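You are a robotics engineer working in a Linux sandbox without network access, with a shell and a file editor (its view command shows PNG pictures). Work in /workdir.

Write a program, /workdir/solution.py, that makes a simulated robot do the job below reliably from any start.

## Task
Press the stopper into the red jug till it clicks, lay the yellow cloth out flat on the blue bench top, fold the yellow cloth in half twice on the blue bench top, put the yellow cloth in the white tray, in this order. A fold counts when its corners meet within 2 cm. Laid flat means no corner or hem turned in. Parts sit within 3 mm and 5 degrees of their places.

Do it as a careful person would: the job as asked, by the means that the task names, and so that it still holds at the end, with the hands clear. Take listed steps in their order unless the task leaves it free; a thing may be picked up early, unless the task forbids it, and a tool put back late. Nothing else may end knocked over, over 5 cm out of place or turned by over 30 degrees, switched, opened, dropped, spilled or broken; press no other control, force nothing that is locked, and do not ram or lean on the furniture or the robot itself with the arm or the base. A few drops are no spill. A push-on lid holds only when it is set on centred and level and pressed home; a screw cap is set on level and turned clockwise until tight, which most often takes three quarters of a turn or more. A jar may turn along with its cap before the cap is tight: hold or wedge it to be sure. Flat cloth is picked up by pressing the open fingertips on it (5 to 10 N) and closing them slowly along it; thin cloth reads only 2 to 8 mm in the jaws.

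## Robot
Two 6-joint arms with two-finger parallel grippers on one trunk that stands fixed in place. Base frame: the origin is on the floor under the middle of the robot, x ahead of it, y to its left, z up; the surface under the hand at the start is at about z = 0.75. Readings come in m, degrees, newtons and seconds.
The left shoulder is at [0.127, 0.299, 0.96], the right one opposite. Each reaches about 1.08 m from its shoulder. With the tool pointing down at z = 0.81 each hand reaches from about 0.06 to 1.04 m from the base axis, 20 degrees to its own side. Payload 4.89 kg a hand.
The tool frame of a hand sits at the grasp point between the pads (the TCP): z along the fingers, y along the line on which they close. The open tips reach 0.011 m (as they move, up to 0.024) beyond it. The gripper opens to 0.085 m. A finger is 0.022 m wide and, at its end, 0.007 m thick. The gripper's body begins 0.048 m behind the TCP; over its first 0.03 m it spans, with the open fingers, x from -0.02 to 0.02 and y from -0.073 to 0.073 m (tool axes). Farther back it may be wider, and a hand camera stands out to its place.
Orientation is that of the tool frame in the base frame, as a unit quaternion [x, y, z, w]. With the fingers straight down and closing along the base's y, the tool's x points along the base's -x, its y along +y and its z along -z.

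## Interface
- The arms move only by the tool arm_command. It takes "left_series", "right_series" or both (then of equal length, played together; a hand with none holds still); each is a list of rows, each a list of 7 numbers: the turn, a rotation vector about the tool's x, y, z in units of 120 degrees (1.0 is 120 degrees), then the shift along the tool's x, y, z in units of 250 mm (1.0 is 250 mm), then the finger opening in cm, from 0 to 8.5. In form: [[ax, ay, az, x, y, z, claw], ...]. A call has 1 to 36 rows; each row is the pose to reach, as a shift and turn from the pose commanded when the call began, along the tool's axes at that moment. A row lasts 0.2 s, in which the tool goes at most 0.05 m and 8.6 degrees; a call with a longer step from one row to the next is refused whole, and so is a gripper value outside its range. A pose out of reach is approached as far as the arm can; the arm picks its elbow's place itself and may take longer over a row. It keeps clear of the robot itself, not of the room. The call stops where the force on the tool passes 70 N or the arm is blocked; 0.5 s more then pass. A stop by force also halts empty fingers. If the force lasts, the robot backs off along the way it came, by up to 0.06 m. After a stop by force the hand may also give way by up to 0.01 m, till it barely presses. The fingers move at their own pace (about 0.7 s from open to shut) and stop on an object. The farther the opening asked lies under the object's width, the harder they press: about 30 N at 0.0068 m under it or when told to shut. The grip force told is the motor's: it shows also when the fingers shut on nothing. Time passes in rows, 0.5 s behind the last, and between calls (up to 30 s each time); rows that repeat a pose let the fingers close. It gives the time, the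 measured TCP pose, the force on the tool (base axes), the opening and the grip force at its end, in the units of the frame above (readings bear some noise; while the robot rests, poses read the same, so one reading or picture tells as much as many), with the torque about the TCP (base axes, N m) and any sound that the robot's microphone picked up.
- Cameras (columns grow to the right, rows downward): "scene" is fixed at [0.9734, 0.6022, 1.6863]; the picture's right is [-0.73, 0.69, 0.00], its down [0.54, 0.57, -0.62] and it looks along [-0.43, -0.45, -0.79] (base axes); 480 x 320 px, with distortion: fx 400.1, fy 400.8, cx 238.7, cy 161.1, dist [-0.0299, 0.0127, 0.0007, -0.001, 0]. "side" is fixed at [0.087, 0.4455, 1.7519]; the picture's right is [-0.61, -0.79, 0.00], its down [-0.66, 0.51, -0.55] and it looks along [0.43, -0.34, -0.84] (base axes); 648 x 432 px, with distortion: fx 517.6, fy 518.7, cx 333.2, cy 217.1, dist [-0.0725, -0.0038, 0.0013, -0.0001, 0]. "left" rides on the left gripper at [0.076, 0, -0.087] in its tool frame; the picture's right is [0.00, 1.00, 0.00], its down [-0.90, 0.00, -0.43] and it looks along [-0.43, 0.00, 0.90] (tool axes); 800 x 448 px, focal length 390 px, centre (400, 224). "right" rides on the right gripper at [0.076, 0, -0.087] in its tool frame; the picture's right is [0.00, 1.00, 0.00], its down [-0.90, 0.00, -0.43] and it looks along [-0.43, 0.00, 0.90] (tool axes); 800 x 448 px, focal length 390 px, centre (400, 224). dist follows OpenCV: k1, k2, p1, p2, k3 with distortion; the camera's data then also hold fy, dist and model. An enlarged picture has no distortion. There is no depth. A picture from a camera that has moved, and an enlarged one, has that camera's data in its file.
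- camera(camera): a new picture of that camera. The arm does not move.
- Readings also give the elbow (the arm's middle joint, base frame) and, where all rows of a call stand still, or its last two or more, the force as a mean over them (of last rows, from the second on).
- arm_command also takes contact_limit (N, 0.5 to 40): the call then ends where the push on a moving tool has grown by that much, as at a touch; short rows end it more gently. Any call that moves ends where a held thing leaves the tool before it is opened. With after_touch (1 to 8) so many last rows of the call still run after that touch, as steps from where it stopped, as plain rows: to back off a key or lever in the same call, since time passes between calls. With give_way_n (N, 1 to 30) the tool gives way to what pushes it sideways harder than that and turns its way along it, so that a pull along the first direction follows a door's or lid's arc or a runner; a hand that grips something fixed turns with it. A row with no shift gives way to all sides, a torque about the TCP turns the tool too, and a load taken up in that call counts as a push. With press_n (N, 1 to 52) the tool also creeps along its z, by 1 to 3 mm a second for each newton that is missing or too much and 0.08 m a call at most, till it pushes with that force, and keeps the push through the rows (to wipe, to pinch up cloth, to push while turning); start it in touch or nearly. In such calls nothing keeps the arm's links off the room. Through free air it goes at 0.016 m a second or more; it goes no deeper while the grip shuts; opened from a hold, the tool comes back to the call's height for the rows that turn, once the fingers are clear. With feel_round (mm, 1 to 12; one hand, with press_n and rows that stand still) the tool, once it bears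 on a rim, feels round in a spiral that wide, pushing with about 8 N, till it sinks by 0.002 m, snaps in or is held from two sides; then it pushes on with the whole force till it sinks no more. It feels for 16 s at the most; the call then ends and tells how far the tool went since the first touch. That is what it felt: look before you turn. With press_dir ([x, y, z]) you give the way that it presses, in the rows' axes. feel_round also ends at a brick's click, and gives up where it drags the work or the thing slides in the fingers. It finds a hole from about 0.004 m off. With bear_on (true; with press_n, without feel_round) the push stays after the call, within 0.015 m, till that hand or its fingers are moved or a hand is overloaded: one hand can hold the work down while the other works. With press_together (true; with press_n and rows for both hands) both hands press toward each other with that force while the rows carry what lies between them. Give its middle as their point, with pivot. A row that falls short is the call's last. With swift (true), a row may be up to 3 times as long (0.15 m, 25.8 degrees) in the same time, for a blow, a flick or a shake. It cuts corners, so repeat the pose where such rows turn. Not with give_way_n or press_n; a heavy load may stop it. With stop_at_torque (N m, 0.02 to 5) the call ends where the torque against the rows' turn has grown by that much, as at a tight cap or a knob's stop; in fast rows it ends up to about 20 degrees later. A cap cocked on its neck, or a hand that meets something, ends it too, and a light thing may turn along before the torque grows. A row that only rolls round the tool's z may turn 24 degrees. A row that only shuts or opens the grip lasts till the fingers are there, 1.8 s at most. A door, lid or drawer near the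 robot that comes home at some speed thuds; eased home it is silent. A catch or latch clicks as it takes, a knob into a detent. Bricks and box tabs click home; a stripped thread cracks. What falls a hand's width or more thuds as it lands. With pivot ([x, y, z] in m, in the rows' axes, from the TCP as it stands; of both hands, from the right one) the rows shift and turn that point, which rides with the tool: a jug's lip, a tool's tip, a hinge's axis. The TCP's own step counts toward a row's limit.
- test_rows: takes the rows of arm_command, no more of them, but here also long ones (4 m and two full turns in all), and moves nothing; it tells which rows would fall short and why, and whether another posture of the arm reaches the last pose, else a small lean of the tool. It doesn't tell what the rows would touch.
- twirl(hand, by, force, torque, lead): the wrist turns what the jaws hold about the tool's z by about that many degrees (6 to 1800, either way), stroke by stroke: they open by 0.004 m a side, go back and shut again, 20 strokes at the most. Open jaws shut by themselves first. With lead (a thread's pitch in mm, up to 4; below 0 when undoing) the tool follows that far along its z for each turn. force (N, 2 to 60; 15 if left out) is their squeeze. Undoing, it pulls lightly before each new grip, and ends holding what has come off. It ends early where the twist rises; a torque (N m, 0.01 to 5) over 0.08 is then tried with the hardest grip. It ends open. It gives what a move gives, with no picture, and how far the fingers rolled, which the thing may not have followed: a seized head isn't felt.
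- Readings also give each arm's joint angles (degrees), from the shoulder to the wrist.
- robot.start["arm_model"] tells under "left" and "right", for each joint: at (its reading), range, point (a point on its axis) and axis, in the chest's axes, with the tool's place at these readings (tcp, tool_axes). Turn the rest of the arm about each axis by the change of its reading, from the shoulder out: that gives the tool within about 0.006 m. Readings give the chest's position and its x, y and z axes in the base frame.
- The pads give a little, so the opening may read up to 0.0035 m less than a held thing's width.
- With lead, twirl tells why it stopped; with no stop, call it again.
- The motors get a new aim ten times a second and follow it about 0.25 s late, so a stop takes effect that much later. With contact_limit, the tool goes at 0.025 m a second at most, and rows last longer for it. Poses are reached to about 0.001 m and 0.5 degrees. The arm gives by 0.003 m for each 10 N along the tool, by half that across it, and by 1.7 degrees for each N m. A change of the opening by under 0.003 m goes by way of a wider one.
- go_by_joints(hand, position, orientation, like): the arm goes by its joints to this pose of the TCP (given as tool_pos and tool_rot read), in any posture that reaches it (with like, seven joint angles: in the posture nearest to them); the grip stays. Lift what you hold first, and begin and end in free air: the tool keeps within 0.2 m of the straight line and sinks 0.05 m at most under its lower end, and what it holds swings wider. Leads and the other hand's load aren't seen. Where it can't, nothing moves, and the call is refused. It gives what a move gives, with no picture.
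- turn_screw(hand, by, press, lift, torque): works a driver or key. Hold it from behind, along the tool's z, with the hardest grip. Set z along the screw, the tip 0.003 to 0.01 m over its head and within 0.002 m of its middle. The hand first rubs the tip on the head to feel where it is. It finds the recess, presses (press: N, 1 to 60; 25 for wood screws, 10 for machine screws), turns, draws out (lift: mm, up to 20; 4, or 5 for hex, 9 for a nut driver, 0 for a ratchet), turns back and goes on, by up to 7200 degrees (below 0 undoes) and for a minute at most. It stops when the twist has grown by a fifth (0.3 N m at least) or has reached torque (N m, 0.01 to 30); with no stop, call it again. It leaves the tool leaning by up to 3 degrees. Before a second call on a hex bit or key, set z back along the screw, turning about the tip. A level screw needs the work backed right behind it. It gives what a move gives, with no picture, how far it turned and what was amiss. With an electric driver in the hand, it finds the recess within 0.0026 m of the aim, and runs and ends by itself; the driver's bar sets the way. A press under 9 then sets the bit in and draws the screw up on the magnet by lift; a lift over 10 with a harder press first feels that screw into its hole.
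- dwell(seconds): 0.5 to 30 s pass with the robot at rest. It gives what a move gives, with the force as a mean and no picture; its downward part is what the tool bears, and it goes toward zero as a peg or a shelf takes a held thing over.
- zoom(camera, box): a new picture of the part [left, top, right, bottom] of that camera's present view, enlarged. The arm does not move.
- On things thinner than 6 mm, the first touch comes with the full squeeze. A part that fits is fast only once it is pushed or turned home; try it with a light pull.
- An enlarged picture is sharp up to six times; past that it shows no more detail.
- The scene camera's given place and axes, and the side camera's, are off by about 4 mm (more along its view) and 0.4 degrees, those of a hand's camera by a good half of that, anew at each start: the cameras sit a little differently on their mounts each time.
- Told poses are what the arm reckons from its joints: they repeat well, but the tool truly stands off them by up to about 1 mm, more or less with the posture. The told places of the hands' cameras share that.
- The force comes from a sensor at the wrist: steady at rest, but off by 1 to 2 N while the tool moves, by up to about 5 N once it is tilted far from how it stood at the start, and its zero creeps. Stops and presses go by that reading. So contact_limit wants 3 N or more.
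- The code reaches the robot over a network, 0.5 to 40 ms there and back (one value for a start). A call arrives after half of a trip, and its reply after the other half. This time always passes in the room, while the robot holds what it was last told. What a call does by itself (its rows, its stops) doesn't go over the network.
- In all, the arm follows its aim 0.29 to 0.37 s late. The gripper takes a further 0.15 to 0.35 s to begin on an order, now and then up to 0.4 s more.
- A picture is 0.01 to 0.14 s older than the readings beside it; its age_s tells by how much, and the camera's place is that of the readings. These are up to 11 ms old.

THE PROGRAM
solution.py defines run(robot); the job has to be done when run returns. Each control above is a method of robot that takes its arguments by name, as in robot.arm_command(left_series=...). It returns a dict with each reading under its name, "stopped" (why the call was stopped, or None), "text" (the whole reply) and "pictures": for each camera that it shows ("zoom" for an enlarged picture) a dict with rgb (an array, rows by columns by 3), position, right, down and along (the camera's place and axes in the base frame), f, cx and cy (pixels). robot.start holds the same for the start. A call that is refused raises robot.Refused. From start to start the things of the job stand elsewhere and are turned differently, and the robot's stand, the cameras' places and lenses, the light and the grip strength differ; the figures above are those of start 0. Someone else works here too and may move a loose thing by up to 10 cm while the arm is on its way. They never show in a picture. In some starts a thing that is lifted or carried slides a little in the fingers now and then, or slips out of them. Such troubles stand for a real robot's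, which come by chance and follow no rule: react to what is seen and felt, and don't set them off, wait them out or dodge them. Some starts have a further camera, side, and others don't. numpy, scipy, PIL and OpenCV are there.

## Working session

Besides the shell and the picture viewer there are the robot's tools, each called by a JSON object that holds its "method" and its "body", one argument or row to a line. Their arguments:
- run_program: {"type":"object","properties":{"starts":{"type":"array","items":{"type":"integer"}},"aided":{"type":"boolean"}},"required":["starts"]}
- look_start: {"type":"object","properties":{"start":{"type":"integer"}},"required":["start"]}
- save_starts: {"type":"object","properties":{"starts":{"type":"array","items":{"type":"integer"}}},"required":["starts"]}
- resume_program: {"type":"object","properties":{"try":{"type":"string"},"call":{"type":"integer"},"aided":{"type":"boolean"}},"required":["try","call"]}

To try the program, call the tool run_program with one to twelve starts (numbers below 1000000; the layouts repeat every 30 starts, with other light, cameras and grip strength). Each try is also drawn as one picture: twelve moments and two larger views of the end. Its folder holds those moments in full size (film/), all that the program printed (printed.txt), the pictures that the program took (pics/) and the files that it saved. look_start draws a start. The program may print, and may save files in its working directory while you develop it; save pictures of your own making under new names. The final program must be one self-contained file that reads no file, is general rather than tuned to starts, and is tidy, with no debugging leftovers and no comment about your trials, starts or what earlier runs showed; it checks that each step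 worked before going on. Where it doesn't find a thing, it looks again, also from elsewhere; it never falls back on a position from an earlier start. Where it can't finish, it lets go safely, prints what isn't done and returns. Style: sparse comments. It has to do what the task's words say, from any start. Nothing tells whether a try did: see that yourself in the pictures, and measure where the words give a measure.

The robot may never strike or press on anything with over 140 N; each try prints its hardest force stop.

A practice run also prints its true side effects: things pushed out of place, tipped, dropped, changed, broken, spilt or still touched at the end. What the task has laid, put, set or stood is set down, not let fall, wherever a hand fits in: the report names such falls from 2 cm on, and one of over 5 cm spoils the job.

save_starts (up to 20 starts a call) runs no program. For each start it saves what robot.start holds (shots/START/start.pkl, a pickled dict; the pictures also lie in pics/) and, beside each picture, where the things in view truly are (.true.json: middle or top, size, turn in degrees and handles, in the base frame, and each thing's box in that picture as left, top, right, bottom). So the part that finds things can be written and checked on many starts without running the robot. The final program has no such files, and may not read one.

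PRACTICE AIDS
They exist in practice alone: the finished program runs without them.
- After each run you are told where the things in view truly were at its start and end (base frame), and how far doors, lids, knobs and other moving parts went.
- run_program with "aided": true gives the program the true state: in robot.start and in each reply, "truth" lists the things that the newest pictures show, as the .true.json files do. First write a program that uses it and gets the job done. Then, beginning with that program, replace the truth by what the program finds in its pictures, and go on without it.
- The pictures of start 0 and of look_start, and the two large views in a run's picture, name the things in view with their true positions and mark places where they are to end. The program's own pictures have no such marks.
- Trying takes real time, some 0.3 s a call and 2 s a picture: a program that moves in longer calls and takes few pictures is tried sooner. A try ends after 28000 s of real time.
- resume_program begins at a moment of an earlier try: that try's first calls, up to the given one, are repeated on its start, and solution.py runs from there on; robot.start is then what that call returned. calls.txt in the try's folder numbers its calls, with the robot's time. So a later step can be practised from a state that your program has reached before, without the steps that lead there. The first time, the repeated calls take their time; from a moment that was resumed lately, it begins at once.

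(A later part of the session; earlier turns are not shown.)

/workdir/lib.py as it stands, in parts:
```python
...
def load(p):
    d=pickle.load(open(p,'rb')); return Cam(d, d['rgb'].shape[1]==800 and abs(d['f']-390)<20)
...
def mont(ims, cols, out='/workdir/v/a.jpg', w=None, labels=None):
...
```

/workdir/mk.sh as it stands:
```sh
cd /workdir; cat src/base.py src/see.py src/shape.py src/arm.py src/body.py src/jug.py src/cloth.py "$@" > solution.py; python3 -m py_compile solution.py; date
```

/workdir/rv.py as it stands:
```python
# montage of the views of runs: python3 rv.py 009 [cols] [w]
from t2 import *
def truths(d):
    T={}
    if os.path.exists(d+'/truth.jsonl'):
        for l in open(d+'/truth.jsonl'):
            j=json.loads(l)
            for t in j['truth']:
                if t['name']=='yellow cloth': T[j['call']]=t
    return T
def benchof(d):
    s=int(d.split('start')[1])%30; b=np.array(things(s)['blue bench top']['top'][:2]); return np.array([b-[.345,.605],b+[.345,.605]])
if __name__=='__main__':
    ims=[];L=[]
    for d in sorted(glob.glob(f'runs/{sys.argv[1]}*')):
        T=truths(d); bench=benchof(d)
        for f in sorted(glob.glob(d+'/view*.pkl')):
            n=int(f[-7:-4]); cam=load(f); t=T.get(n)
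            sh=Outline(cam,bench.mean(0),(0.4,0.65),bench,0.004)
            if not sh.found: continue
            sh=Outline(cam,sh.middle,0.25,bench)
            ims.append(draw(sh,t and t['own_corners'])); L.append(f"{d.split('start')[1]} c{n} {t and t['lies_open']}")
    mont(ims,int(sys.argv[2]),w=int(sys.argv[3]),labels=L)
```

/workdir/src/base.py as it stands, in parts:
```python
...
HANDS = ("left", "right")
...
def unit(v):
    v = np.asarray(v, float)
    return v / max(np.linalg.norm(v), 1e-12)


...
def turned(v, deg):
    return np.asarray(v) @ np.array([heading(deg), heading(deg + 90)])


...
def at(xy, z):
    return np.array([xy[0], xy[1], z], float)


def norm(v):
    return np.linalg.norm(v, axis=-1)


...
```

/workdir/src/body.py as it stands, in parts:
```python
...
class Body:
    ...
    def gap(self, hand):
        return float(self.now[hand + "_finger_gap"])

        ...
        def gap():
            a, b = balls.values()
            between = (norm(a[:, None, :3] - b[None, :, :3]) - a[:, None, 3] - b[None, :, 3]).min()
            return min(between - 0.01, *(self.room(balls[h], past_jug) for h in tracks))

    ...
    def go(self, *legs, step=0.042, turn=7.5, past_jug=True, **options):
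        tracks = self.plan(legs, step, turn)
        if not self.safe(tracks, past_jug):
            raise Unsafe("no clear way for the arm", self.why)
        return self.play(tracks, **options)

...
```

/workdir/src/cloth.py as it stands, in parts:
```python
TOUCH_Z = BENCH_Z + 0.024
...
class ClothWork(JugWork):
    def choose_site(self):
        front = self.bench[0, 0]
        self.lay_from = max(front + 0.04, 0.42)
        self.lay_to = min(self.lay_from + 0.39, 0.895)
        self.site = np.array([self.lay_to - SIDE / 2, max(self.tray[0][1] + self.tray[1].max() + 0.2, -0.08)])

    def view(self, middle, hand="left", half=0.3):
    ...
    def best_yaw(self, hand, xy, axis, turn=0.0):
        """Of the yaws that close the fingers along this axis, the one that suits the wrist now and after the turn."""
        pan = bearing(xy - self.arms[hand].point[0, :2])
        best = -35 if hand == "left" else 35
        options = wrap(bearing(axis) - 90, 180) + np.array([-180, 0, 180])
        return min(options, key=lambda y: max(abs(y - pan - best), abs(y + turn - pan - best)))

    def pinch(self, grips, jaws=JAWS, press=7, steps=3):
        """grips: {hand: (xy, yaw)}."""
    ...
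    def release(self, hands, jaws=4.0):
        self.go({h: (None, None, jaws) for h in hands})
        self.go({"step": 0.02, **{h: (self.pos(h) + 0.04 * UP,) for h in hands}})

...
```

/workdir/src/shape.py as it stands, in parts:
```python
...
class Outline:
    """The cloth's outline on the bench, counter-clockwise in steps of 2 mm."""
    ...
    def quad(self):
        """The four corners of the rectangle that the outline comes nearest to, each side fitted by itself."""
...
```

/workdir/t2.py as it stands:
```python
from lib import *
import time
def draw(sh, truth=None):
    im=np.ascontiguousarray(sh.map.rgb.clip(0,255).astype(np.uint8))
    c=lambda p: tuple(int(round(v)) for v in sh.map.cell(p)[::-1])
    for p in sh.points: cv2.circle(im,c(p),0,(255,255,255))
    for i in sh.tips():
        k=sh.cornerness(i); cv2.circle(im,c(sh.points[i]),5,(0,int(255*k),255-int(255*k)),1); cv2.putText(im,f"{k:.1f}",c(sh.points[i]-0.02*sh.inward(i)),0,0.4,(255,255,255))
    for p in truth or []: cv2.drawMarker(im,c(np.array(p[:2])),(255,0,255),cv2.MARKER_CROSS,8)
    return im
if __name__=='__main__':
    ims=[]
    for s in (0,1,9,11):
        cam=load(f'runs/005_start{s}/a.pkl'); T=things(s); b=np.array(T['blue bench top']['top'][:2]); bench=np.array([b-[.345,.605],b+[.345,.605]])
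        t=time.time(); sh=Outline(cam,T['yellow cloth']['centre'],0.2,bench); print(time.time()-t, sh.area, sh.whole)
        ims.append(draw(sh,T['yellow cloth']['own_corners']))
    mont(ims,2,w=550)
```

View /workdir/v/a.jpg

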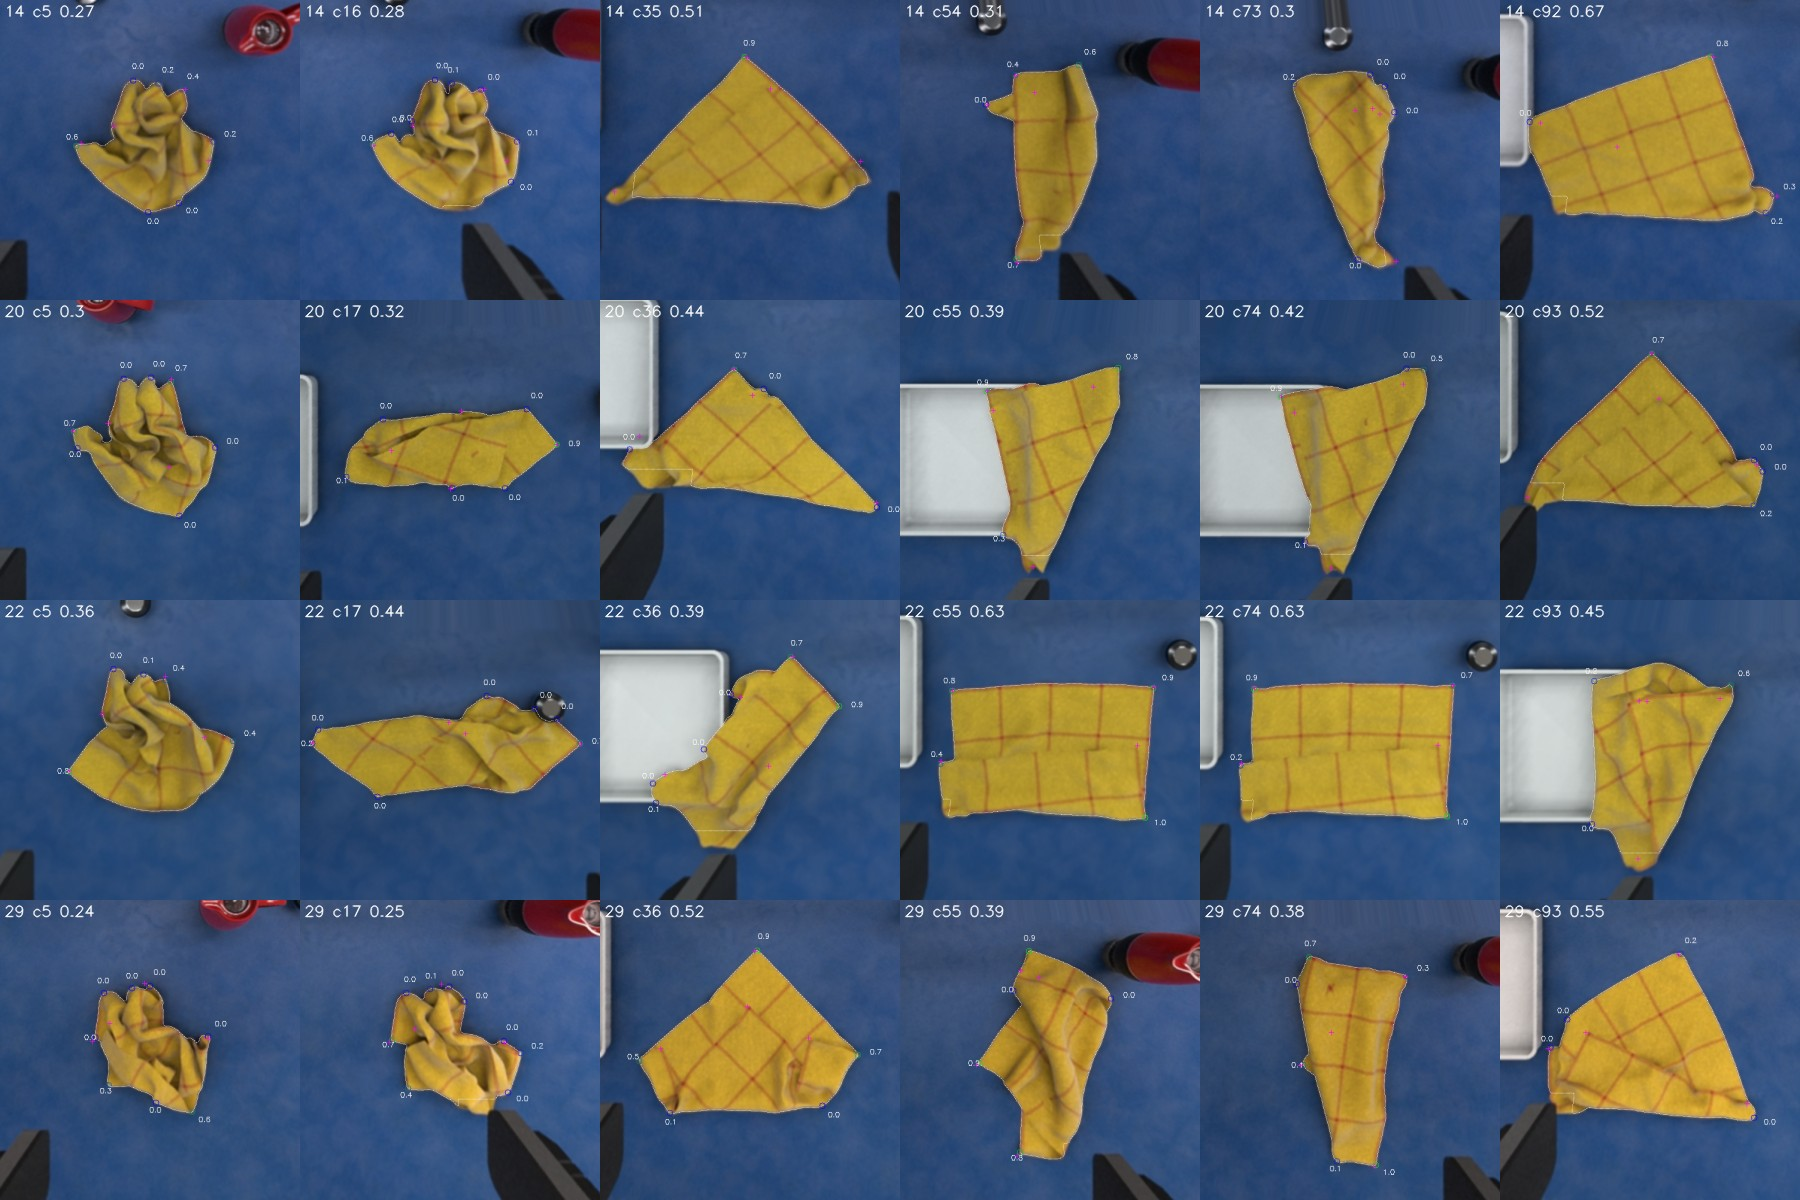

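```bash
cd /workdir && sed -n '/c55\] spread/,/c74\] view/p' runs/009_start22/log.txt | cut -c1-330; grep -h "pinched\|taut" runs/009_start{14,20,29}/log.txt; ls runs/009_start22/pics/*.png | tr '\n' ' ' | sed 's#runs/009_start22/pics/##g'
```

```text
[101.9 264s c55] spread 2.1788842851278245 [0.5986 0.1566] [ 0.6033 -0.1786] 0.9649292292383344 0.7744429022509791 {'left': (array([0.6066, 0.1439]), np.float64(-94.52530356304004)), 'right': (array([ 0.6112, -0.1659]), np.float64(95.17916368191761))} {'left': np.float64(-90.0), 'right': np.float64(90.00000000000001)}
      c56 t107.2 {} l:15 p[0.6056 0.1447 0.8434] a[-94.  -0.  -0.] f[-0.4 -0.2  0.2] g0.03 0.0 r:15 p[ 0.611  -0.1659  0.844 ] a[95. -0. -0.] f[ 0.1 -0.5  0.6] g0.0304 0.1 
      c57 camera {'camera': 'left'}
      c58 camera {'camera': 'right'}
      c59 t108.5 {} l:3 p[0.6057 0.144  0.7814] a[-94.  -0.  -0.] f[ 0.1 -0.3  0.5] g0.03 0.0 r:3 p[ 0.6114 -0.1662  0.7807] a[95. -0. -0.] f[-0.2  0.   0.1] g0.0304 0.2 
      c60 t116.1 {'press_n': 7} l:7 p[0.6064 0.1436 0.7752] a[-94.  -0.   0.] f[-1.4  0.7  7.7] g0.0 8.1 r:7 p[ 0.6121 -0.1662  0.7752] a[95.  0. -0.] f[-1.2  0.   6.1] g0.0 6.5 
[116.1 287s c60] pinched [0.0, 0.0]
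      c61 t117.2 {} l:3 p[0.6055 0.1438 0.785 ] a[-94.  -0.   0.] f[-0.2 -0.3  0.7] g0.0 7.9 r:3 p[ 0.6115 -0.1664  0.7843] a[95.  0. -0.] f[-0.4  0.   0.3] g0.0 7.0 ['stopped in row 3 (right hand): the held thing left the tool; the commanded pose is now the measured one']
      c62 camera {'camera': 'left'}
      c63 camera {'camera': 'right'}
      c64 t120.3 {} l:12 p[0.4407 0.1253 1.1039] a[-90.  -0.   0.] f[-0.1 -0.5  0.1] g0.0 8.0 r:12 p[ 0.4405 -0.1755  1.1036] a[90. -0.  0.] f[ 1.  -0.1 -0.1] g0.0 6.8 
      c65 camera {'camera': 'scene'}
      c66 t124.1 {'contact_limit': 3} l:16 p[0.4406 0.2051 1.1041] a[-90.  -0.   0.] f[-0.4  0.   0.3] g0.0 7.9 r:16 p[ 0.4398 -0.255   1.1052] a[90. -0.  0.] f[ 1.4  1.  -0.1] g0.0 6.5 
[124.1 300s c66] taut 0.4601020104281224 [-0.4  0.   0.3] [ 1.4  1.  -0.1]
      c67 camera {'camera': 'scene'}
      c68 camera {'camera': 'left'}
      c69 t128.8 {} l:20 p[0.7948 0.1998 0.7781] a[-90.  -0.   0.] f[-0.1 -1.   0.7] g0.0 7.6 r:20 p[ 0.7954 -0.2508  0.777 ] a[90. -0.  0.] f[-0.4 -0.2  0.9] g0.0 7.3 
      c70 camera {'camera': 'scene'}
      c71 t130.2 {} l:1 p[0.7958 0.1995 0.7778] a[-90.  -0.   0.] f[ 0.  -0.7  0.2] g0.04 0.1 r:1 p[ 0.7954 -0.2507  0.7768] a[90. -0.  0.] f[0.2 0.1 0.5] g0.04 0.0 
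      c72 t131.4 {} l:3 p[0.7954 0.1997 0.8182] a[-90.  -0.   0.] f[ 0.  -0.1  0. ] g0.04 0.1 r:3 p[ 0.7955 -0.2508  0.8168] a[90. -0.  0.] f[0.3 0.  0.5] g0.04 0.0 
      c73 t135.5 {} l:17 p[0.524  0.0145 1.1988] a[0. 0. 0.] f[ 0.  -0.6 -0.4] g0.0853 0.0 r:17 p[ 0.46   -0.4809  1.0594] a[ 0.  0. -0.] f[ 0.6  0.  -0.2] g0.0853 0.0 
      c74 camera {'camera': 'left'}
[135.5 312s c74] view 0.7598959417273672 False [ 0.6994 -0.0166]
[17.7 29s c9] pinched [0.0]
[46.8 76s c21] pinched [0.0027, 0.0015]
[56.5 120s c27] taut 0.39520022773272795 [-0.3 -2.3 -0.3] [ 0.3  2.7 -0.3]
[82.0 187s c40] pinched [0.002, 0.0013]
[92.9 223s c46] taut 0.4600014891280244 [-0.9  0.6 -0.2] [ 0.   0.  -0.2]
[126.5 290s c59] pinched [0.0015, 0.0]
[137.2 326s c65] taut 0.46060187798140817 [0.3 0.3 0.3] [ 0.4 -0.4  0. ]
[162.3 382s c78] pinched [0.002, 0.002]
[169.5 409s c84] taut 0.33420216935262403 [-0.1 -1.4  0.7] [ 0.7  1.5 -0.4]
[23.3 47s c9] pinched [0.0025]
[52.0 129s c22] pinched [0.0008, 0.002]
[59.5 166s c28] taut 0.3874002581310446 [ 0.2 -2.3  0. ] [0.1 2.2 0.2]
[83.6 230s c41] pinched [0.0, 0.002]
[92.9 254s c47] taut 0.45970353490048343 [ 0.1 -0.3  0.2] [ 0.4 -0.3 -0.3]
[126.0 337s c60] pinched [0.0008, 0.0316]
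[135.6 350s c66] taut 0.4600001847825716 [ 0.2 -0.4  0.8] [ 0.1 -0.3 -0.2]
[162.0 397s c79] pinched [0.002, 0.0076]
[170.1 429s c85] taut 0.3469006486012962 [-0.1 -2.4  0.3] [0.  2.4 0. ]
[17.7 34s c9] pinched [0.0013]
[53.4 91s c22] pinched [0.0036, 0.0079]
[61.2 124s c28] taut 0.2540193890237515 [-0.4 -2.4 -0.1] [ 0.2  1.6 -0.3]
[88.0 191s c41] pinched [0.004, 0.0]
[98.5 224s c47] taut 0.4598001957372354 [-0.6 -1.6 -0.5] [0.8 0.4 0. ]
[124.9 272s c60] pinched [0.002, 0.0023]
[131.9 293s c66] taut 0.2648090066444116 [-0.3  0.2 -1.2] [ 0.  -0.6 -0.3]
[157.1 350s c79] pinched [0.002, 0.0029]
[165.5 376s c85] taut 0.35750169230368684 [-0.1 -4.2  0.2] [ 0.   2.2 -0.3]
000_left.png 000_right.png 000_scene.png 000_side.png 002_left.png 003_right.png 006_left.png 008_left.png 013_left.png 021_left.png 023_left.png 024_right.png 030_left.png 031_right.png 033_scene.png 035_scene.png 036_left.png 038_scene.png 043_left.png 045_left.png 046_right.png 051_left.png 052_right.png 054_scene.png 056_scene.png 057_left.png 059_scene.png 064_left.png 066_left.png 067_right.png 073_left.png 074_right.png 076_scene.png 078_scene.png 079_left.png 081_scene.png 085_left.png 088_left.png 089_right.png 094_left.png 095_right.png 097_scene.png 099_scene.png 100_left.png 102_scene.png 106_left.png 
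```

```bash
cd /workdir && python3 -c "
from lib import *
d='runs/009_start22/pics/'
ims=[cv2.imread(d+f+'.png')[:,:,::-1] for f in ['066_left','067_right','073_left','074_right','088_left','089_right','094_left','095_right']]
mont(ims,2,w=640)
"; grep -h "press_n" runs/009*/log.txt | cut -c1-250; grep -h "left the tool" runs/009*/log.txt | cut -c1-280
```

```text
      c9 t17.7 {'press_n': 7} l:7 p[0.7334 0.0599 0.775 ] a[-30.   0.   0.] f[-0.1 -0.3  7.1] g0.0 11.6 
      c21 t46.8 {'press_n': 7} l:7 p[0.6325 0.185  0.7779] a[-71.   0.  -0.] f[ 0.9 -0.5  6.9] g0.0027 14.2 r:7 p[0.7283 0.0595 0.7756] a[114.   0.  -0.] f[-0.3 -0.6  7. ] g0.0015 19.2 
      c40 t82.0 {'press_n': 7} l:7 p[0.8371 0.1459 0.7773] a[-35.   0.  -0.] f[-0.5 -0.4  7.4] g0.002 21.6 r:7 p[ 0.6467 -0.0395  0.7755] a[51.  0. -0.] f[-1.  -0.7  6.7] g0.0013 1.6 
      c59 t126.5 {'press_n': 7} l:7 p[0.8572 0.1545 0.7753] a[-43.   0.   0.] f[-0.4  0.6  6.5] g0.0015 43.1 r:7 p[0.5725 0.1317 0.7758] a[-11.   0.  -0.] f[0.2 0.8 7.9] g0.0 3.7 
      c78 t162.3 {'press_n': 7} l:7 p[0.8332 0.1257 0.7778] a[-132.    1.   -0.] f[-0.1 -1.3  7.6] g0.002 42.9 r:7 p[0.5536 0.0225 0.776 ] a[-22.   0.   0.] f[-0.5  0.1  7.8] g0.002 23.8 
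      c9 t23.3 {'press_n': 7} l:7 p[0.7632 0.3911 0.7758] a[-109.    0.   -0.] f[ 0.9 -0.1  6.7] g0.0025 4.7 
      c22 t52.0 {'press_n': 7} l:7 p[0.694  0.2089 0.7751] a[-5. -0.  0.] f[-1.4 -0.1  9.5] g0.0008 32.9 r:7 p[ 0.6851 -0.0905  0.7766] a[135.   1.   0.] f[ 0.3 -0.4  5.8] g0.002 30.7 
      c41 t83.6 {'press_n': 7} l:7 p[0.9254 0.1741 0.7751] a[-20.   0.  -1.] f[-1.1 -2.7  5.9] g0.0 6.6 r:7 p[ 0.7151 -0.0501  0.7758] a[43.  0. -0.] f[ 1.  -0.5  7.1] g0.002 15.3 
      c60 t126.0 {'press_n': 7} l:7 p[ 0.5602 -0.0629  0.7761] a[51.  1. -0.] f[ 1.  -1.7  7. ] g0.0008 0.6 r:7 p[ 0.8252 -0.2354  0.7838] a[28. -0. -0.] f[1.3 0.1 7.5] g0.0316 17.8 
      c79 t162.0 {'press_n': 7} l:7 p[ 0.5679 -0.0591  0.7759] a[ 4.  0. -0.] f[-0.9  0.5  9. ] g0.002 13.8 r:7 p[ 0.8393 -0.1737  0.7767] a[152.   0.  -0.] f[-1.   0.5  7.6] g0.0076 4.1 
      c9 t17.1 {'press_n': 7} l:7 p[0.8149 0.0875 0.7754] a[6. 0. 0.] f[ 0.5 -1.2  6.9] g0.0024 3.6 
      c22 t47.8 {'press_n': 7} l:7 p[0.6043 0.2387 0.7752] a[-49.   0.  -0.] f[-1.2 -0.3  7.7] g0.0 1.9 r:7 p[ 0.6769 -0.0659  0.7753] a[95.  0.  0.] f[0.9 1.2 7. ] g0.0024 5.8 
      c41 t84.0 {'press_n': 7} l:7 p[ 0.5759 -0.0609  0.776 ] a[-41.   0.  -1.] f[ 0.3 -0.9  8. ] g0.0024 8.7 r:7 p[ 0.7577 -0.2864  0.7755] a[47.  1.  0.] f[-0.5  0.7  5.6] g0.0027 4.2 
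      c60 t116.1 {'press_n': 7} l:7 p[0.6064 0.1436 0.7752] a[-94.  -0.   0.] f[-1.4  0.7  7.7] g0.0 8.1 r:7 p[ 0.6121 -0.1662  0.7752] a[95.  0. -0.] f[-1.2  0.   6.1] g0.0 6.5 
      c79 t149.5 {'press_n': 7} l:7 p[0.6035 0.1433 0.7753] a[-87.   0.  -0.] f[ 1.1 -1.2  7.5] g0.0004 1.3 r:7 p[ 0.6064 -0.1635  0.7752] a[97.  0.  0.] f[0.2 2.7 6.2] g0.002 12.5 
      c9 t17.7 {'press_n': 7} l:7 p[0.7979 0.3103 0.7752] a[-58.   0.  -0.] f[-0.8 -1.5  8.4] g0.0013 1.0 
      c22 t53.4 {'press_n': 7} l:7 p[0.7018 0.3134 0.7762] a[-142.   -0.   -0.] f[-1.1 -0.6  6.9] g0.0036 3.8 r:7 p[0.6215 0.1792 0.7768] a[113.   0.   0.] f[1.1 0.3 6.7] g0.0079 12.9 
      c41 t88.0 {'press_n': 7} l:7 p[0.7171 0.2247 0.7755] a[-134.    0.   -0.] f[-2.1 -1.   8.3] g0.004 2.8 r:7 p[0.5592 0.0725 0.7753] a[45. -0.  0.] f[1.6 0.  6.2] g0.0 16.4 
      c60 t124.9 {'press_n': 7} l:7 p[0.4735 0.2147 0.7755] a[-22.   0.  -0.] f[ 0.  -1.   7.2] g0.002 7.0 r:7 p[0.6435 0.1427 0.7753] a[145.   0.   0.] f[ 1.4 -0.5  7.3] g0.0023 2.9 
      c79 t157.1 {'press_n': 7} l:7 p[0.8012 0.1949 0.7749] a[-54.  -0.   0.] f[-2.6  0.4  7. ] g0.002 9.8 r:7 p[0.4757 0.0982 0.7759] a[-66.   0.   0.] f[2.1 0.  5.9] g0.0029 19.0 
      c61 t127.0 {} l:3 p[ 0.5609 -0.0626  0.7808] a[51.  0. -0.] f[ 0.6  0.  -0.2] g0.0008 0.0 r:3 p[ 0.8242 -0.2362  0.7868] a[28. -1. -0.] f[ 0.7 -0.3 -1.4] g0.0316 17.7 ['stopped in row 3 (right hand): the held thing left the tool; the commanded pose is now the measured one']
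      c61 t117.2 {} l:3 p[0.6055 0.1438 0.785 ] a[-94.  -0.   0.] f[-0.2 -0.3  0.7] g0.0 7.9 r:3 p[ 0.6115 -0.1664  0.7843] a[95.  0. -0.] f[-0.4  0.   0.3] g0.0 7.0 ['stopped in row 3 (right hand): the held thing left the tool; the commanded pose is now the measured one']
      c10 t19.1 {} l:3 p[0.7975 0.3106 0.7956] a[-58.   0.  -0.] f[ 0.  -1.3 -0.2] g0.0004 0.0 ['stopped in row 3 (left hand): the held thing left the tool; the commanded pose is now the measured one']
      c42 t89.2 {} l:3 p[0.7162 0.225  0.7847] a[-134.    0.   -0.] f[ 0.6 -1.  -0.8] g0.0016 19.7 r:3 p[0.56   0.0726 0.7851] a[44. -0. -0.] f[ 0.9 -0.5 -0.3] g0.0 16.0 ['stopped in row 3 (right hand): the held thing left the tool; the commanded pose is now the measured one']
```

View /workdir/v/a.jpg

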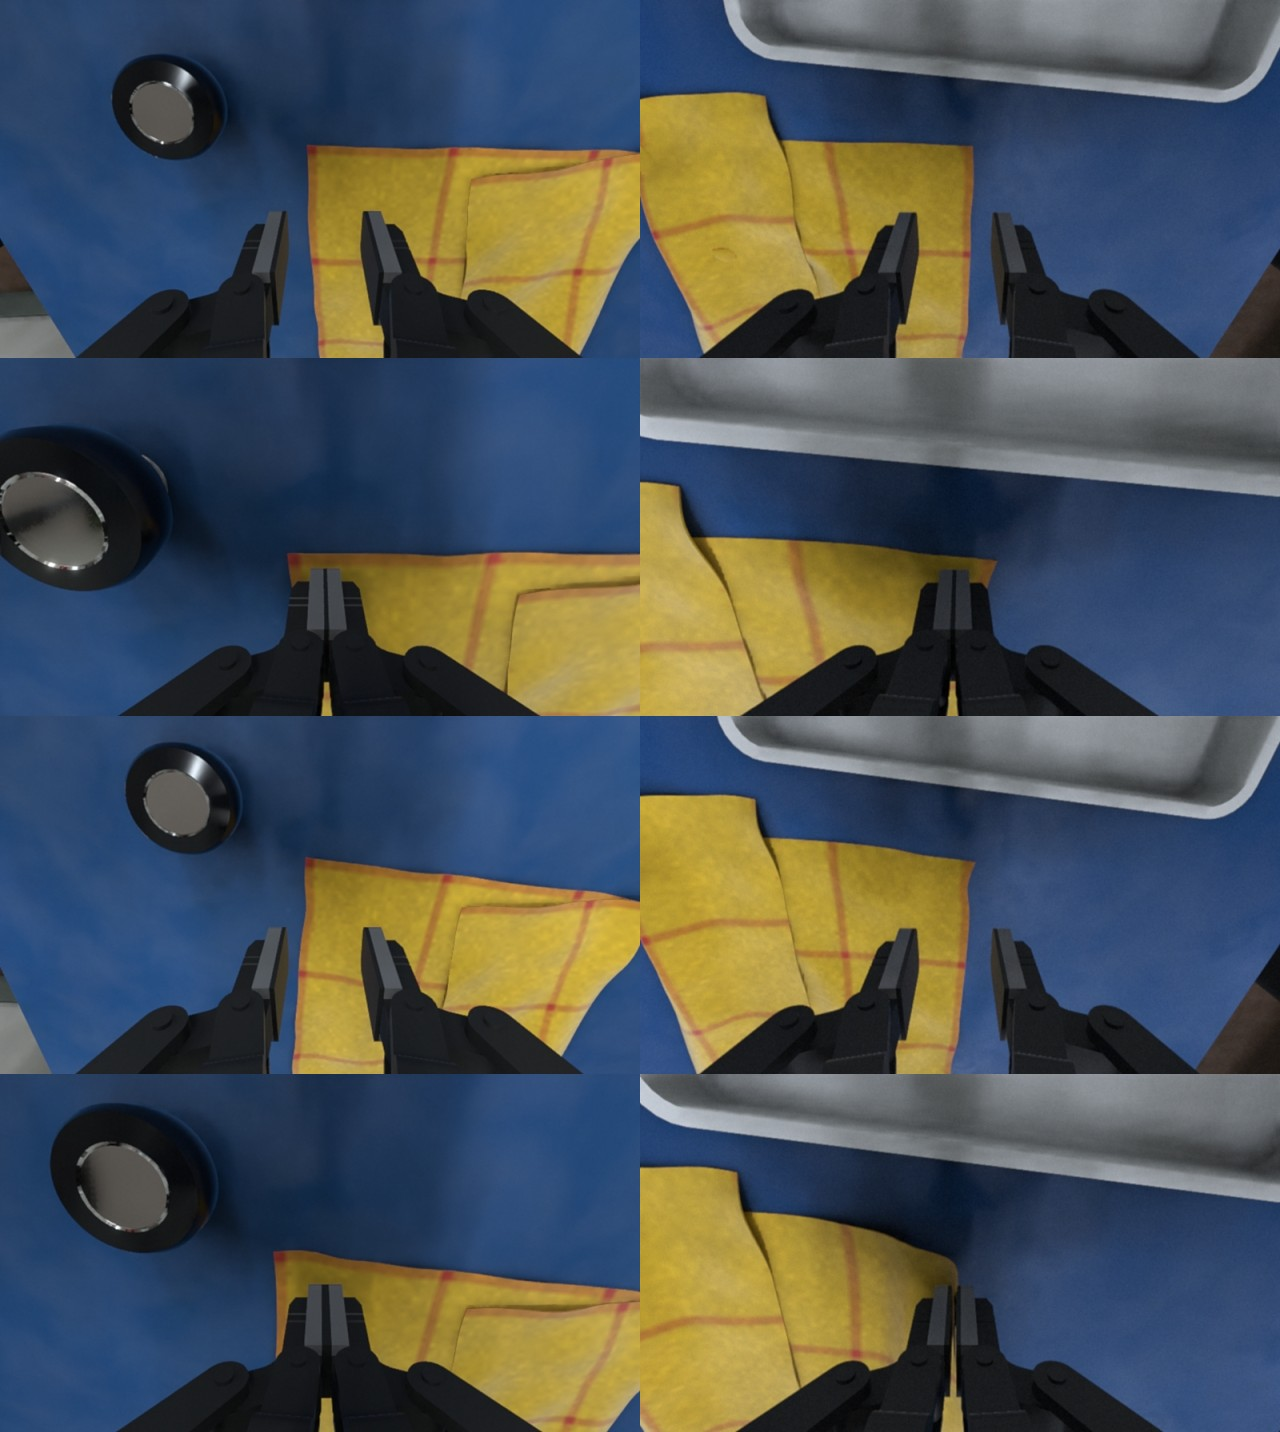

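```bash
cd /workdir && for s in 14 20 22 29; do grep -A5 "press_n" runs/009_start$s/log.txt | grep " t[0-9]" | sed -E 's/p\[[^]]*\] a\[[^]]*\] f\[[^]]*\]//g' | cut -c1-90 | tr -s ' ' | tr '\n' '|' ; echo; echo; done; sed -n '55,70p' runs/009_start22/calls.txt | cut -c1-150
```

```text
 c9 t17.7 {'press_n': 7} l:7 g0.0 11.6 | c10 t18.9 {} l:3 g0.0 10.8 | c12 t27.0 {} l:36 g0.0 10.9 | c13 t28.4 {} l:1 g0.04 0.1 | c21 t46.8 {'press_n': 7} l:7 g0.0027 14.2 r:7 g0.0015 19.2 | c22 t48.0 {} l:3 g0.0025 13.5 r:3 g0.0015 18.6 | c25 t51.6 {} l:14 g0.0025 13.5 r:14 g0.0015 18.7 | c40 t82.0 {'press_n': 7} l:7 g0.002 21.6 r:7 g0.0013 1.6 | c41 t83.3 {} l:3 g0.002 20.9 r:3 g0.0008 0.0 | c44 t88.0 {} l:20 g0.002 21.1 r:20 g0.0008 0.1 | c59 t126.5 {'press_n': 7} l:7 g0.0015 43.1 r:7 g0.0 3.7 | c60 t127.8 {} l:3 g0.0015 43.1 r:3 g0.0 3.6 | c63 t132.7 {} l:20 g0.0015 42.3 r:20 g0.0 3.2 | c78 t162.3 {'press_n': 7} l:7 g0.002 42.9 r:7 g0.002 23.8 | c79 t163.5 {} l:3 g0.002 42.9 r:3 g0.002 23.3 | c82 t167.5 {} l:16 g0.002 42.5 r:16 g0.002 23.1 |

 c9 t23.3 {'press_n': 7} l:7 g0.0025 4.7 | c10 t24.5 {} l:3 g0.002 3.9 | c12 t32.4 {} l:36 g0.002 3.4 | c13 t35.0 {} l:9 g0.002 3.0 | c22 t52.0 {'press_n': 7} l:7 g0.0008 32.9 r:7 g0.002 30.7 | c23 t53.3 {} l:3 g0.0008 32.2 r:3 g0.002 31.0 | c26 t56.4 {} l:12 g0.0 29.7 r:12 g0.002 31.2 | c41 t83.6 {'press_n': 7} l:7 g0.0 6.6 r:7 g0.002 15.3 | c42 t84.8 {} l:3 g0.0 6.9 r:3 g0.002 15.1 | c45 t88.8 {} l:16 g0.0 6.3 r:16 g0.002 14.9 | c60 t126.0 {'press_n': 7} l:7 g0.0008 0.6 r:7 g0.0316 17.8 | c61 t127.0 {} l:3 g0.0008 0.0 r:3 g0.0316 17.7 ['stopped in row 3 (right hand): th| c64 t131.8 {} l:20 g0.0008 0.0 r:20 g0.0316 17.8 | c79 t162.0 {'press_n': 7} l:7 g0.002 13.8 r:7 g0.0076 4.1 | c80 t163.8 {} l:3 g0.002 13.0 r:3 g0.002 27.1 | c83 t167.8 {} l:16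 g0.002 13.6 r:16 g0.0017 26.7 |

 c9 t17.1 {'press_n': 7} l:7 g0.0024 3.6 | c10 t18.3 {} l:3 g0.002 2.1 | c12 t26.1 {} l:36 g0.0016 26.1 | c13 t27.1 {} l:2 g0.0016 25.6 | c22 t47.8 {'press_n': 7} l:7 g0.0 1.9 r:7 g0.0024 5.8 | c23 t49.0 {} l:3 g0.0 1.8 r:3 g0.0024 5.0 | c26 t52.1 {} l:12 g0.0 1.4 r:12 g0.0024 5.3 | c41 t84.0 {'press_n': 7} l:7 g0.0024 8.7 r:7 g0.0027 4.2 | c42 t85.2 {} l:3 g0.002 8.5 r:3 g0.0024 2.6 | c45 t88.9 {} l:15 g0.002 8.0 r:15 g0.0024 2.4 | c60 t116.1 {'press_n': 7} l:7 g0.0 8.1 r:7 g0.0 6.5 | c61 t117.2 {} l:3 g0.0 7.9 r:3 g0.0 7.0 ['stopped in row 3 (right hand): the held | c64 t120.3 {} l:12 g0.0 8.0 r:12 g0.0 6.8 | c79 t149.5 {'press_n': 7} l:7 g0.0004 1.3 r:7 g0.002 12.5 | c80 t150.7 {} l:3 g0.0 0.0 r:3 g0.002 11.8 | c83 t153.6 {} l:11 g0.0 0.0 r:11 g0.002 12.0 |

 c9 t17.7 {'press_n': 7} l:7 g0.0013 1.0 | c10 t19.1 {} l:3 g0.0004 0.0 ['stopped in row 3 (left hand): the held thing left th| c12 t27.0 {} l:36 g0.0004 0.0 | c13 t28.1 {} l:2 g0.0004 0.1 | c22 t53.4 {'press_n': 7} l:7 g0.0036 3.8 r:7 g0.0079 12.9 | c23 t55.3 {} l:3 g0.002 20.0 r:3 g0.0016 19.7 | c26 t59.1 {} l:15 g0.002 19.7 r:15 g0.0016 20.0 | c41 t88.0 {'press_n': 7} l:7 g0.004 2.8 r:7 g0.0 16.4 | c42 t89.2 {} l:3 g0.0016 19.7 r:3 g0.0 16.0 ['stopped in row 3 (right hand): the h| c45 t92.6 {} l:13 g0.0016 20.1 r:13 g0.0 16.1 | c60 t124.9 {'press_n': 7} l:7 g0.002 7.0 r:7 g0.0023 2.9 | c61 t126.2 {} l:3 g0.002 6.4 r:3 g0.002 1.7 | c64 t129.5 {} l:13 g0.002 7.1 r:13 g0.002 1.7 | c79 t157.1 {'press_n': 7} l:7 g0.002 9.8 r:7 g0.0029 19.0 | c80 t158.4 {} l:3 g0.002 9.7 r:3 g0.0023 19.3 | c83 t164.0 {} l:24 g0.002 9.7 r:24 g0.0023 19.9 |

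55 101.9 s camera
56 107.2 s arm_command
57 107.2 s camera
58 107.3 s camera
59 108.5 s arm_command
60 116.1 s arm_command
61 117.2 s arm_command
62 117.2 s camera
63 117.2 s camera
64 120.3 s arm_command
65 120.3 s camera
66 124.1 s arm_command
67 124.1 s camera
68 124.2 s camera
69 128.8 s arm_command
70 128.8 s camera
```

```bash
cd /workdir && cat > src/e3.py <<'EOF'

def resumed(robot, run_dir_start):
    import pickle
    st = pickle.load(open(f"/workdir/shots/{run_dir_start}/start.pkl", "rb"))
    class R:
        start = st
        Refused = robot.Refused
        def __getattr__(self, k): return getattr(robot, k)
    b = ClothWork(R())
    b.now = robot.start
    b.claw = {h: round(b.gap(h) * 100, 1) if b.gap(h) > 0.01 else 0.0 for h in HANDS}
    b.claw = {h: min(c, 8.5) for h, c in b.claw.items()}
    return b

@guarded
def run(robot):
    b = resumed(robot, 22)
    b.bench = np.array([[0.38, -0.625], [1.07, 0.585]]); b.tray = (np.array([0.595, -0.34]), np.array([.115, .115]), 0, True)
    b.choose_site()
    tests = [(4.5, 0, 0.015, 0.012, 3), (4.0, 0, 0.03, 0.012, 3), (5.0, 45, 0.014, 0.014, 3), (4.0, 90, 0.01, 0.03, 3), (4.0, 45, 0.025, 0.025, 3), (4.5, 0, 0.015, 0.012, 8), (6.0, 0, 0.02, 0.012, 3), (4.5, 0, 0.015, 0.012, 1)]
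    for jaws, ang, dx, dy, steps in tests:
        sh = b.view(b.site)
        q = sh.quad(); near = q[np.argsort(q[:, 0])[:2]]; near = near[np.argsort(-near[:, 1])]
        along = unit(near[0] - near[1]); inward = turned(along, -90)
        grips = {}
        for h, c, s in (("left", near[0], -1), ("right", near[1], 1)):
            xy = c + dx * inward + dy * s * along
            grips[h] = (xy, b.best_yaw(h, xy, turned(inward, s * ang)))
        b.log("TEST", jaws, ang, dx, dy, steps)
        b.pinch(grips, jaws, 7, steps)
        b.log("lifted", [(b.gap(h), b.now[h + "_gripper_force"]) for h in HANDS])
        b.go({h: (at(xy - 0.008 * inward, TOUCH_Z + 0.003),) for h, (xy, _) in grips.items()}, step=0.015)
        b.release(HANDS, jaws)
    b.view(b.site)
EOF
sh mk.sh src/dbg.py src/e3.py
```

```text
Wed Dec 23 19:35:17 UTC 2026
```

{"method": "resume_program", "body": {
  "try": "runs/009_start22",
  "call": 54,
  "aided": true
}}

```text
start 22: the program ran to its end; ended at 274 s after 106 calls; force stops 0; side effects: none; picture: runs/010_start22/film.png
truly, at the start (base frame, m): small red jug middle [0.431, 0.36, 0.842], turned 59.0 degrees; small black stopper middle [0.537, 0.191, 0.77], turned -97.0 degrees; yellow cloth middle [0.748, 0.214, 0.767], its own corners [[0.657, 0.236, 0.771], [0.72, 0.13, 0.751], [0.815, 0.075, 0.751], [0.759, 0.301, 0.751]], 36% lying open; blue bench top top [0.725, -0.02, 0.75], turned -90.0 degrees; tray top [0.595, -0.34, 0.754], turned -90.0 degrees; white tray middle [0.595, -0.34, 0.766], turned -90.0 degrees
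truly, at the end (base frame, m): small red jug middle [0.431, 0.36, 0.842], turned 59.0 degrees; small black stopper middle [0.537, 0.194, 0.771], turned -96.0 degrees; yellow cloth middle [0.549, -0.041, 0.753], its own corners [[0.431, 0.13, 0.753], [0.523, 0.109, 0.753], [0.556, -0.218, 0.751], [0.458, -0.167, 0.751]], 62% lying open; blue bench top top [0.725, -0.02, 0.75], turned -90.0 degrees; tray top [0.595, -0.34, 0.754], turned -90.0 degrees; white tray middle [0.595, -0.34, 0.766], turned -90.0 degrees
```

```bash
cd /workdir; grep "TEST\|lifted\|pinched" runs/010_start22/log.txt | cut -c1-150; python3 -c "
from lib import *
fs=sorted(glob.glob('runs/010_start22/pics/*_left.png')+glob.glob('runs/010_start22/pics/*_right.png'))
print([os.path.basename(f) for f in fs])
"
```

```text
[103.1 229s c2] TEST 4.5 0 0.015 0.012 3
[112.0 243s c7] pinched [0.002, 0.0]
[113.3 248s c10] lifted [(0.002, 25.6), (0.0, 21.2)]
[121.1 260s c15] TEST 4.0 0 0.03 0.012 3
[133.9 283s c20] pinched [0.002, 0.004]
[135.7 290s c23] lifted [(0.002, 25.7), (0.002, 26.1)]
[143.6 303s c28] TEST 5.0 45 0.014 0.014 3
[158.7 330s c33] pinched [0.0016, 0.006]
[160.4 337s c36] lifted [(0.0016, 25.9), (0.0016, 24.9)]
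[170.7 351s c41] TEST 4.0 90 0.01 0.03 3
[183.3 374s c46] pinched [0.0016, 0.006]
[184.5 380s c49] lifted [(0.0012, 1.8), (0.0027, 10.4)]
[193.6 398s c54] TEST 4.0 45 0.025 0.025 3
[203.5 414s c59] pinched [0.0012, 0.002]
[204.7 419s c62] lifted [(0.0008, 25.9), (0.002, 25.1)]
[213.6 431s c67] TEST 4.5 0 0.015 0.012 8
[223.9 450s c72] pinched [0.002, 0.0016]
[225.1 454s c75] lifted [(0.002, 26.0), (0.0016, 26.0)]
[233.4 467s c80] TEST 6.0 0 0.02 0.012 3
[247.2 493s c85] pinched [0.0048, 0.0024]
[249.0 500s c88] lifted [(0.002, 25.5), (0.0024, 7.7)]
[257.1 513s c93] TEST 4.5 0 0.015 0.012 1
[264.8 525s c98] pinched [0.002, 0.0016]
[266.0 530s c101] lifted [(0.002, 22.3), (0.0016, 25.5)]
['070_left.png', '072_left.png', '073_right.png', '078_left.png', '079_right.png', '086_left.png', '088_left.png', '089_right.png', '094_left.png', '095_right.png', '101_left.png', '103_left.png', '104_right.png', '109_left.png', '110_right.png', '116_left.png', '118_left.png', '119_right.png', '124_left.png', '125_right.png', '131_left.png', '133_left.png', '134_right.png', '139_left.png', '140_right.png', '145_left.png', '148_left.png', '149_right.png', '153_left.png', '154_right.png', '160_left.png', '162_left.png', '163_right.png', '168_left.png', '169_right.png', '174_left.png', '177_left.png', '178_right.png', '182_left.png', '183_right.png', '188_left.png']
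```

```bash
cd /workdir && python3 -c "
from t2 import *
fs=sorted(glob.glob('runs/010_start22/pics/*_left.png')+glob.glob('runs/010_start22/pics/*_right.png'))
ims=[]
for k in range(8):
    ims+=[cv2.imread(fs[5*k+3])[100:420,220:580,::-1],cv2.imread(fs[5*k+4])[100:420,220:580,::-1],cv2.imread(fs[5*k+5])[0:320,220:580,::-1]]
mont(ims,6,w=300)
"
```

```text
(no output)
```

View /workdir/v/a.jpg

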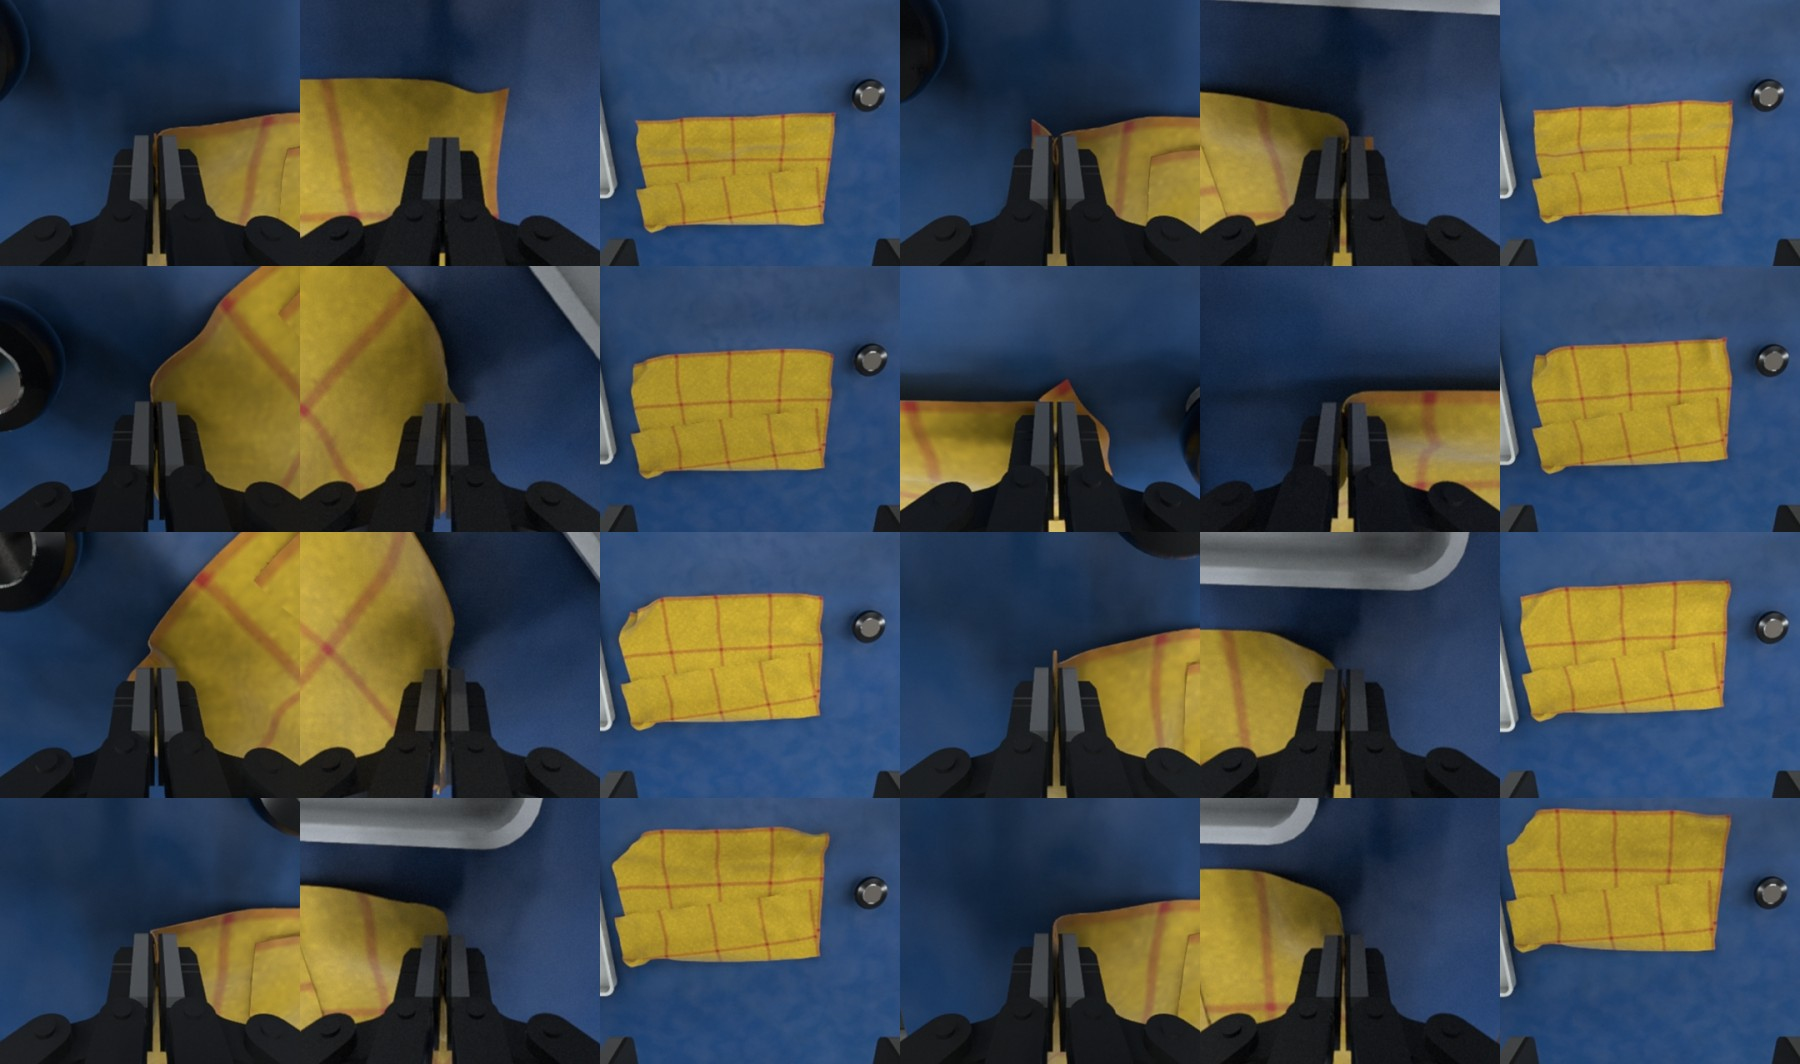

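```bash
cd /workdir && python3 -c "
from rv import *
for d in sorted(glob.glob('runs/009*')+glob.glob('runs/010*')):
    T=truths(d); C=np.array([t['own_corners'] for t in T.values()])
    D=norm(C-np.roll(C,-1,1)); print(d, D.max(0), np.percentile(D,90,axis=0), norm(C[:,0]-C[:,2]).max(), norm(C[:,1]-C[:,3]).max())
T=truths('runs/009_start22'); print(T[55])
for d in sorted(glob.glob('runs/009*')):
    T=truths(d); bench=benchof(d)
    for f in sorted(glob.glob(d+'/view*.pkl')):
        n=int(f[-7:-4]); cam=load(f); sh=Outline(cam,bench.mean(0),(0.4,0.65),bench,0.002)
        if sh.whole or 1: print(d[-2:],n,round(sh.area,4),T[n]['lies_open'],round(np.sqrt(sh.area/T[n]['lies_open']),3),end=' | ')
    print()
"
```

```text
runs/009_start14 [0.292 0.318 0.318 0.312] [0.285 0.312 0.315 0.308] 0.4455333881989093 0.22828490970714643
runs/009_start20 [0.274 0.305 0.328 0.323] [0.252 0.274 0.322 0.317] 0.4123081371983823 0.4053060571962872
runs/009_start22 [0.229 0.334 0.303 0.337] [0.223 0.329 0.263 0.337] 0.45103214963015664 0.3625037930836034
runs/009_start29 [0.321 0.298 0.292 0.305] [0.313 0.275 0.269 0.3  ] 0.3975223264170203 0.3921058530550137
runs/010_start22 [0.103 0.331 0.131 0.337] [0.097 0.33  0.129 0.331] 0.3773075668469955 0.3226980012333513
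{'name': 'yellow cloth', 'centre': [0.717, -0.02, 0.753], 'corners': [[0.794, -0.187, 0.764], [0.806, 0.141, 0.762], [0.596, 0.158, 0.751], [0.602, -0.179, 0.751]], 'top_z': 0.776, 'own_corners': [[0.596, 0.158, 0.751], [0.695, 0.13, 0.753], [0.721, -0.198, 0.751], [0.602, -0.179, 0.751]], 'lies_open': 0.63}
14 5 0.0303 0.27 0.335 | 14 16 0.033 0.28 0.343 | 14 35 0.0572 0.51 0.335 | 14 54 0.0363 0.31 0.342 | 14 73 0.0333 0.3 0.333 | 14 92 0.0765 0.67 0.338 | 
20 5 0.0324 0.3 0.329 | 20 17 0.0359 0.32 0.335 | 20 36 0.0459 0.44 0.323 | 20 55 0.0436 0.39 0.334 | 20 74 0.0454 0.42 0.329 | 20 93 0.0578 0.52 0.333 | 
22 5 0.0398 0.36 0.332 | 22 17 0.0479 0.44 0.33 | 22 36 0.0442 0.39 0.337 | 22 55 0.0724 0.63 0.339 | 22 74 0.0729 0.63 0.34 | 22 93 0.0526 0.45 0.342 | 
29 5 0.0258 0.24 0.328 | 29 17 0.0266 0.25 0.326 | 29 36 0.0606 0.52 0.342 | 29 55 0.0447 0.39 0.338 | 29 74 0.0424 0.38 0.334 | 29 93 0.0628 0.55 0.338 | 
```

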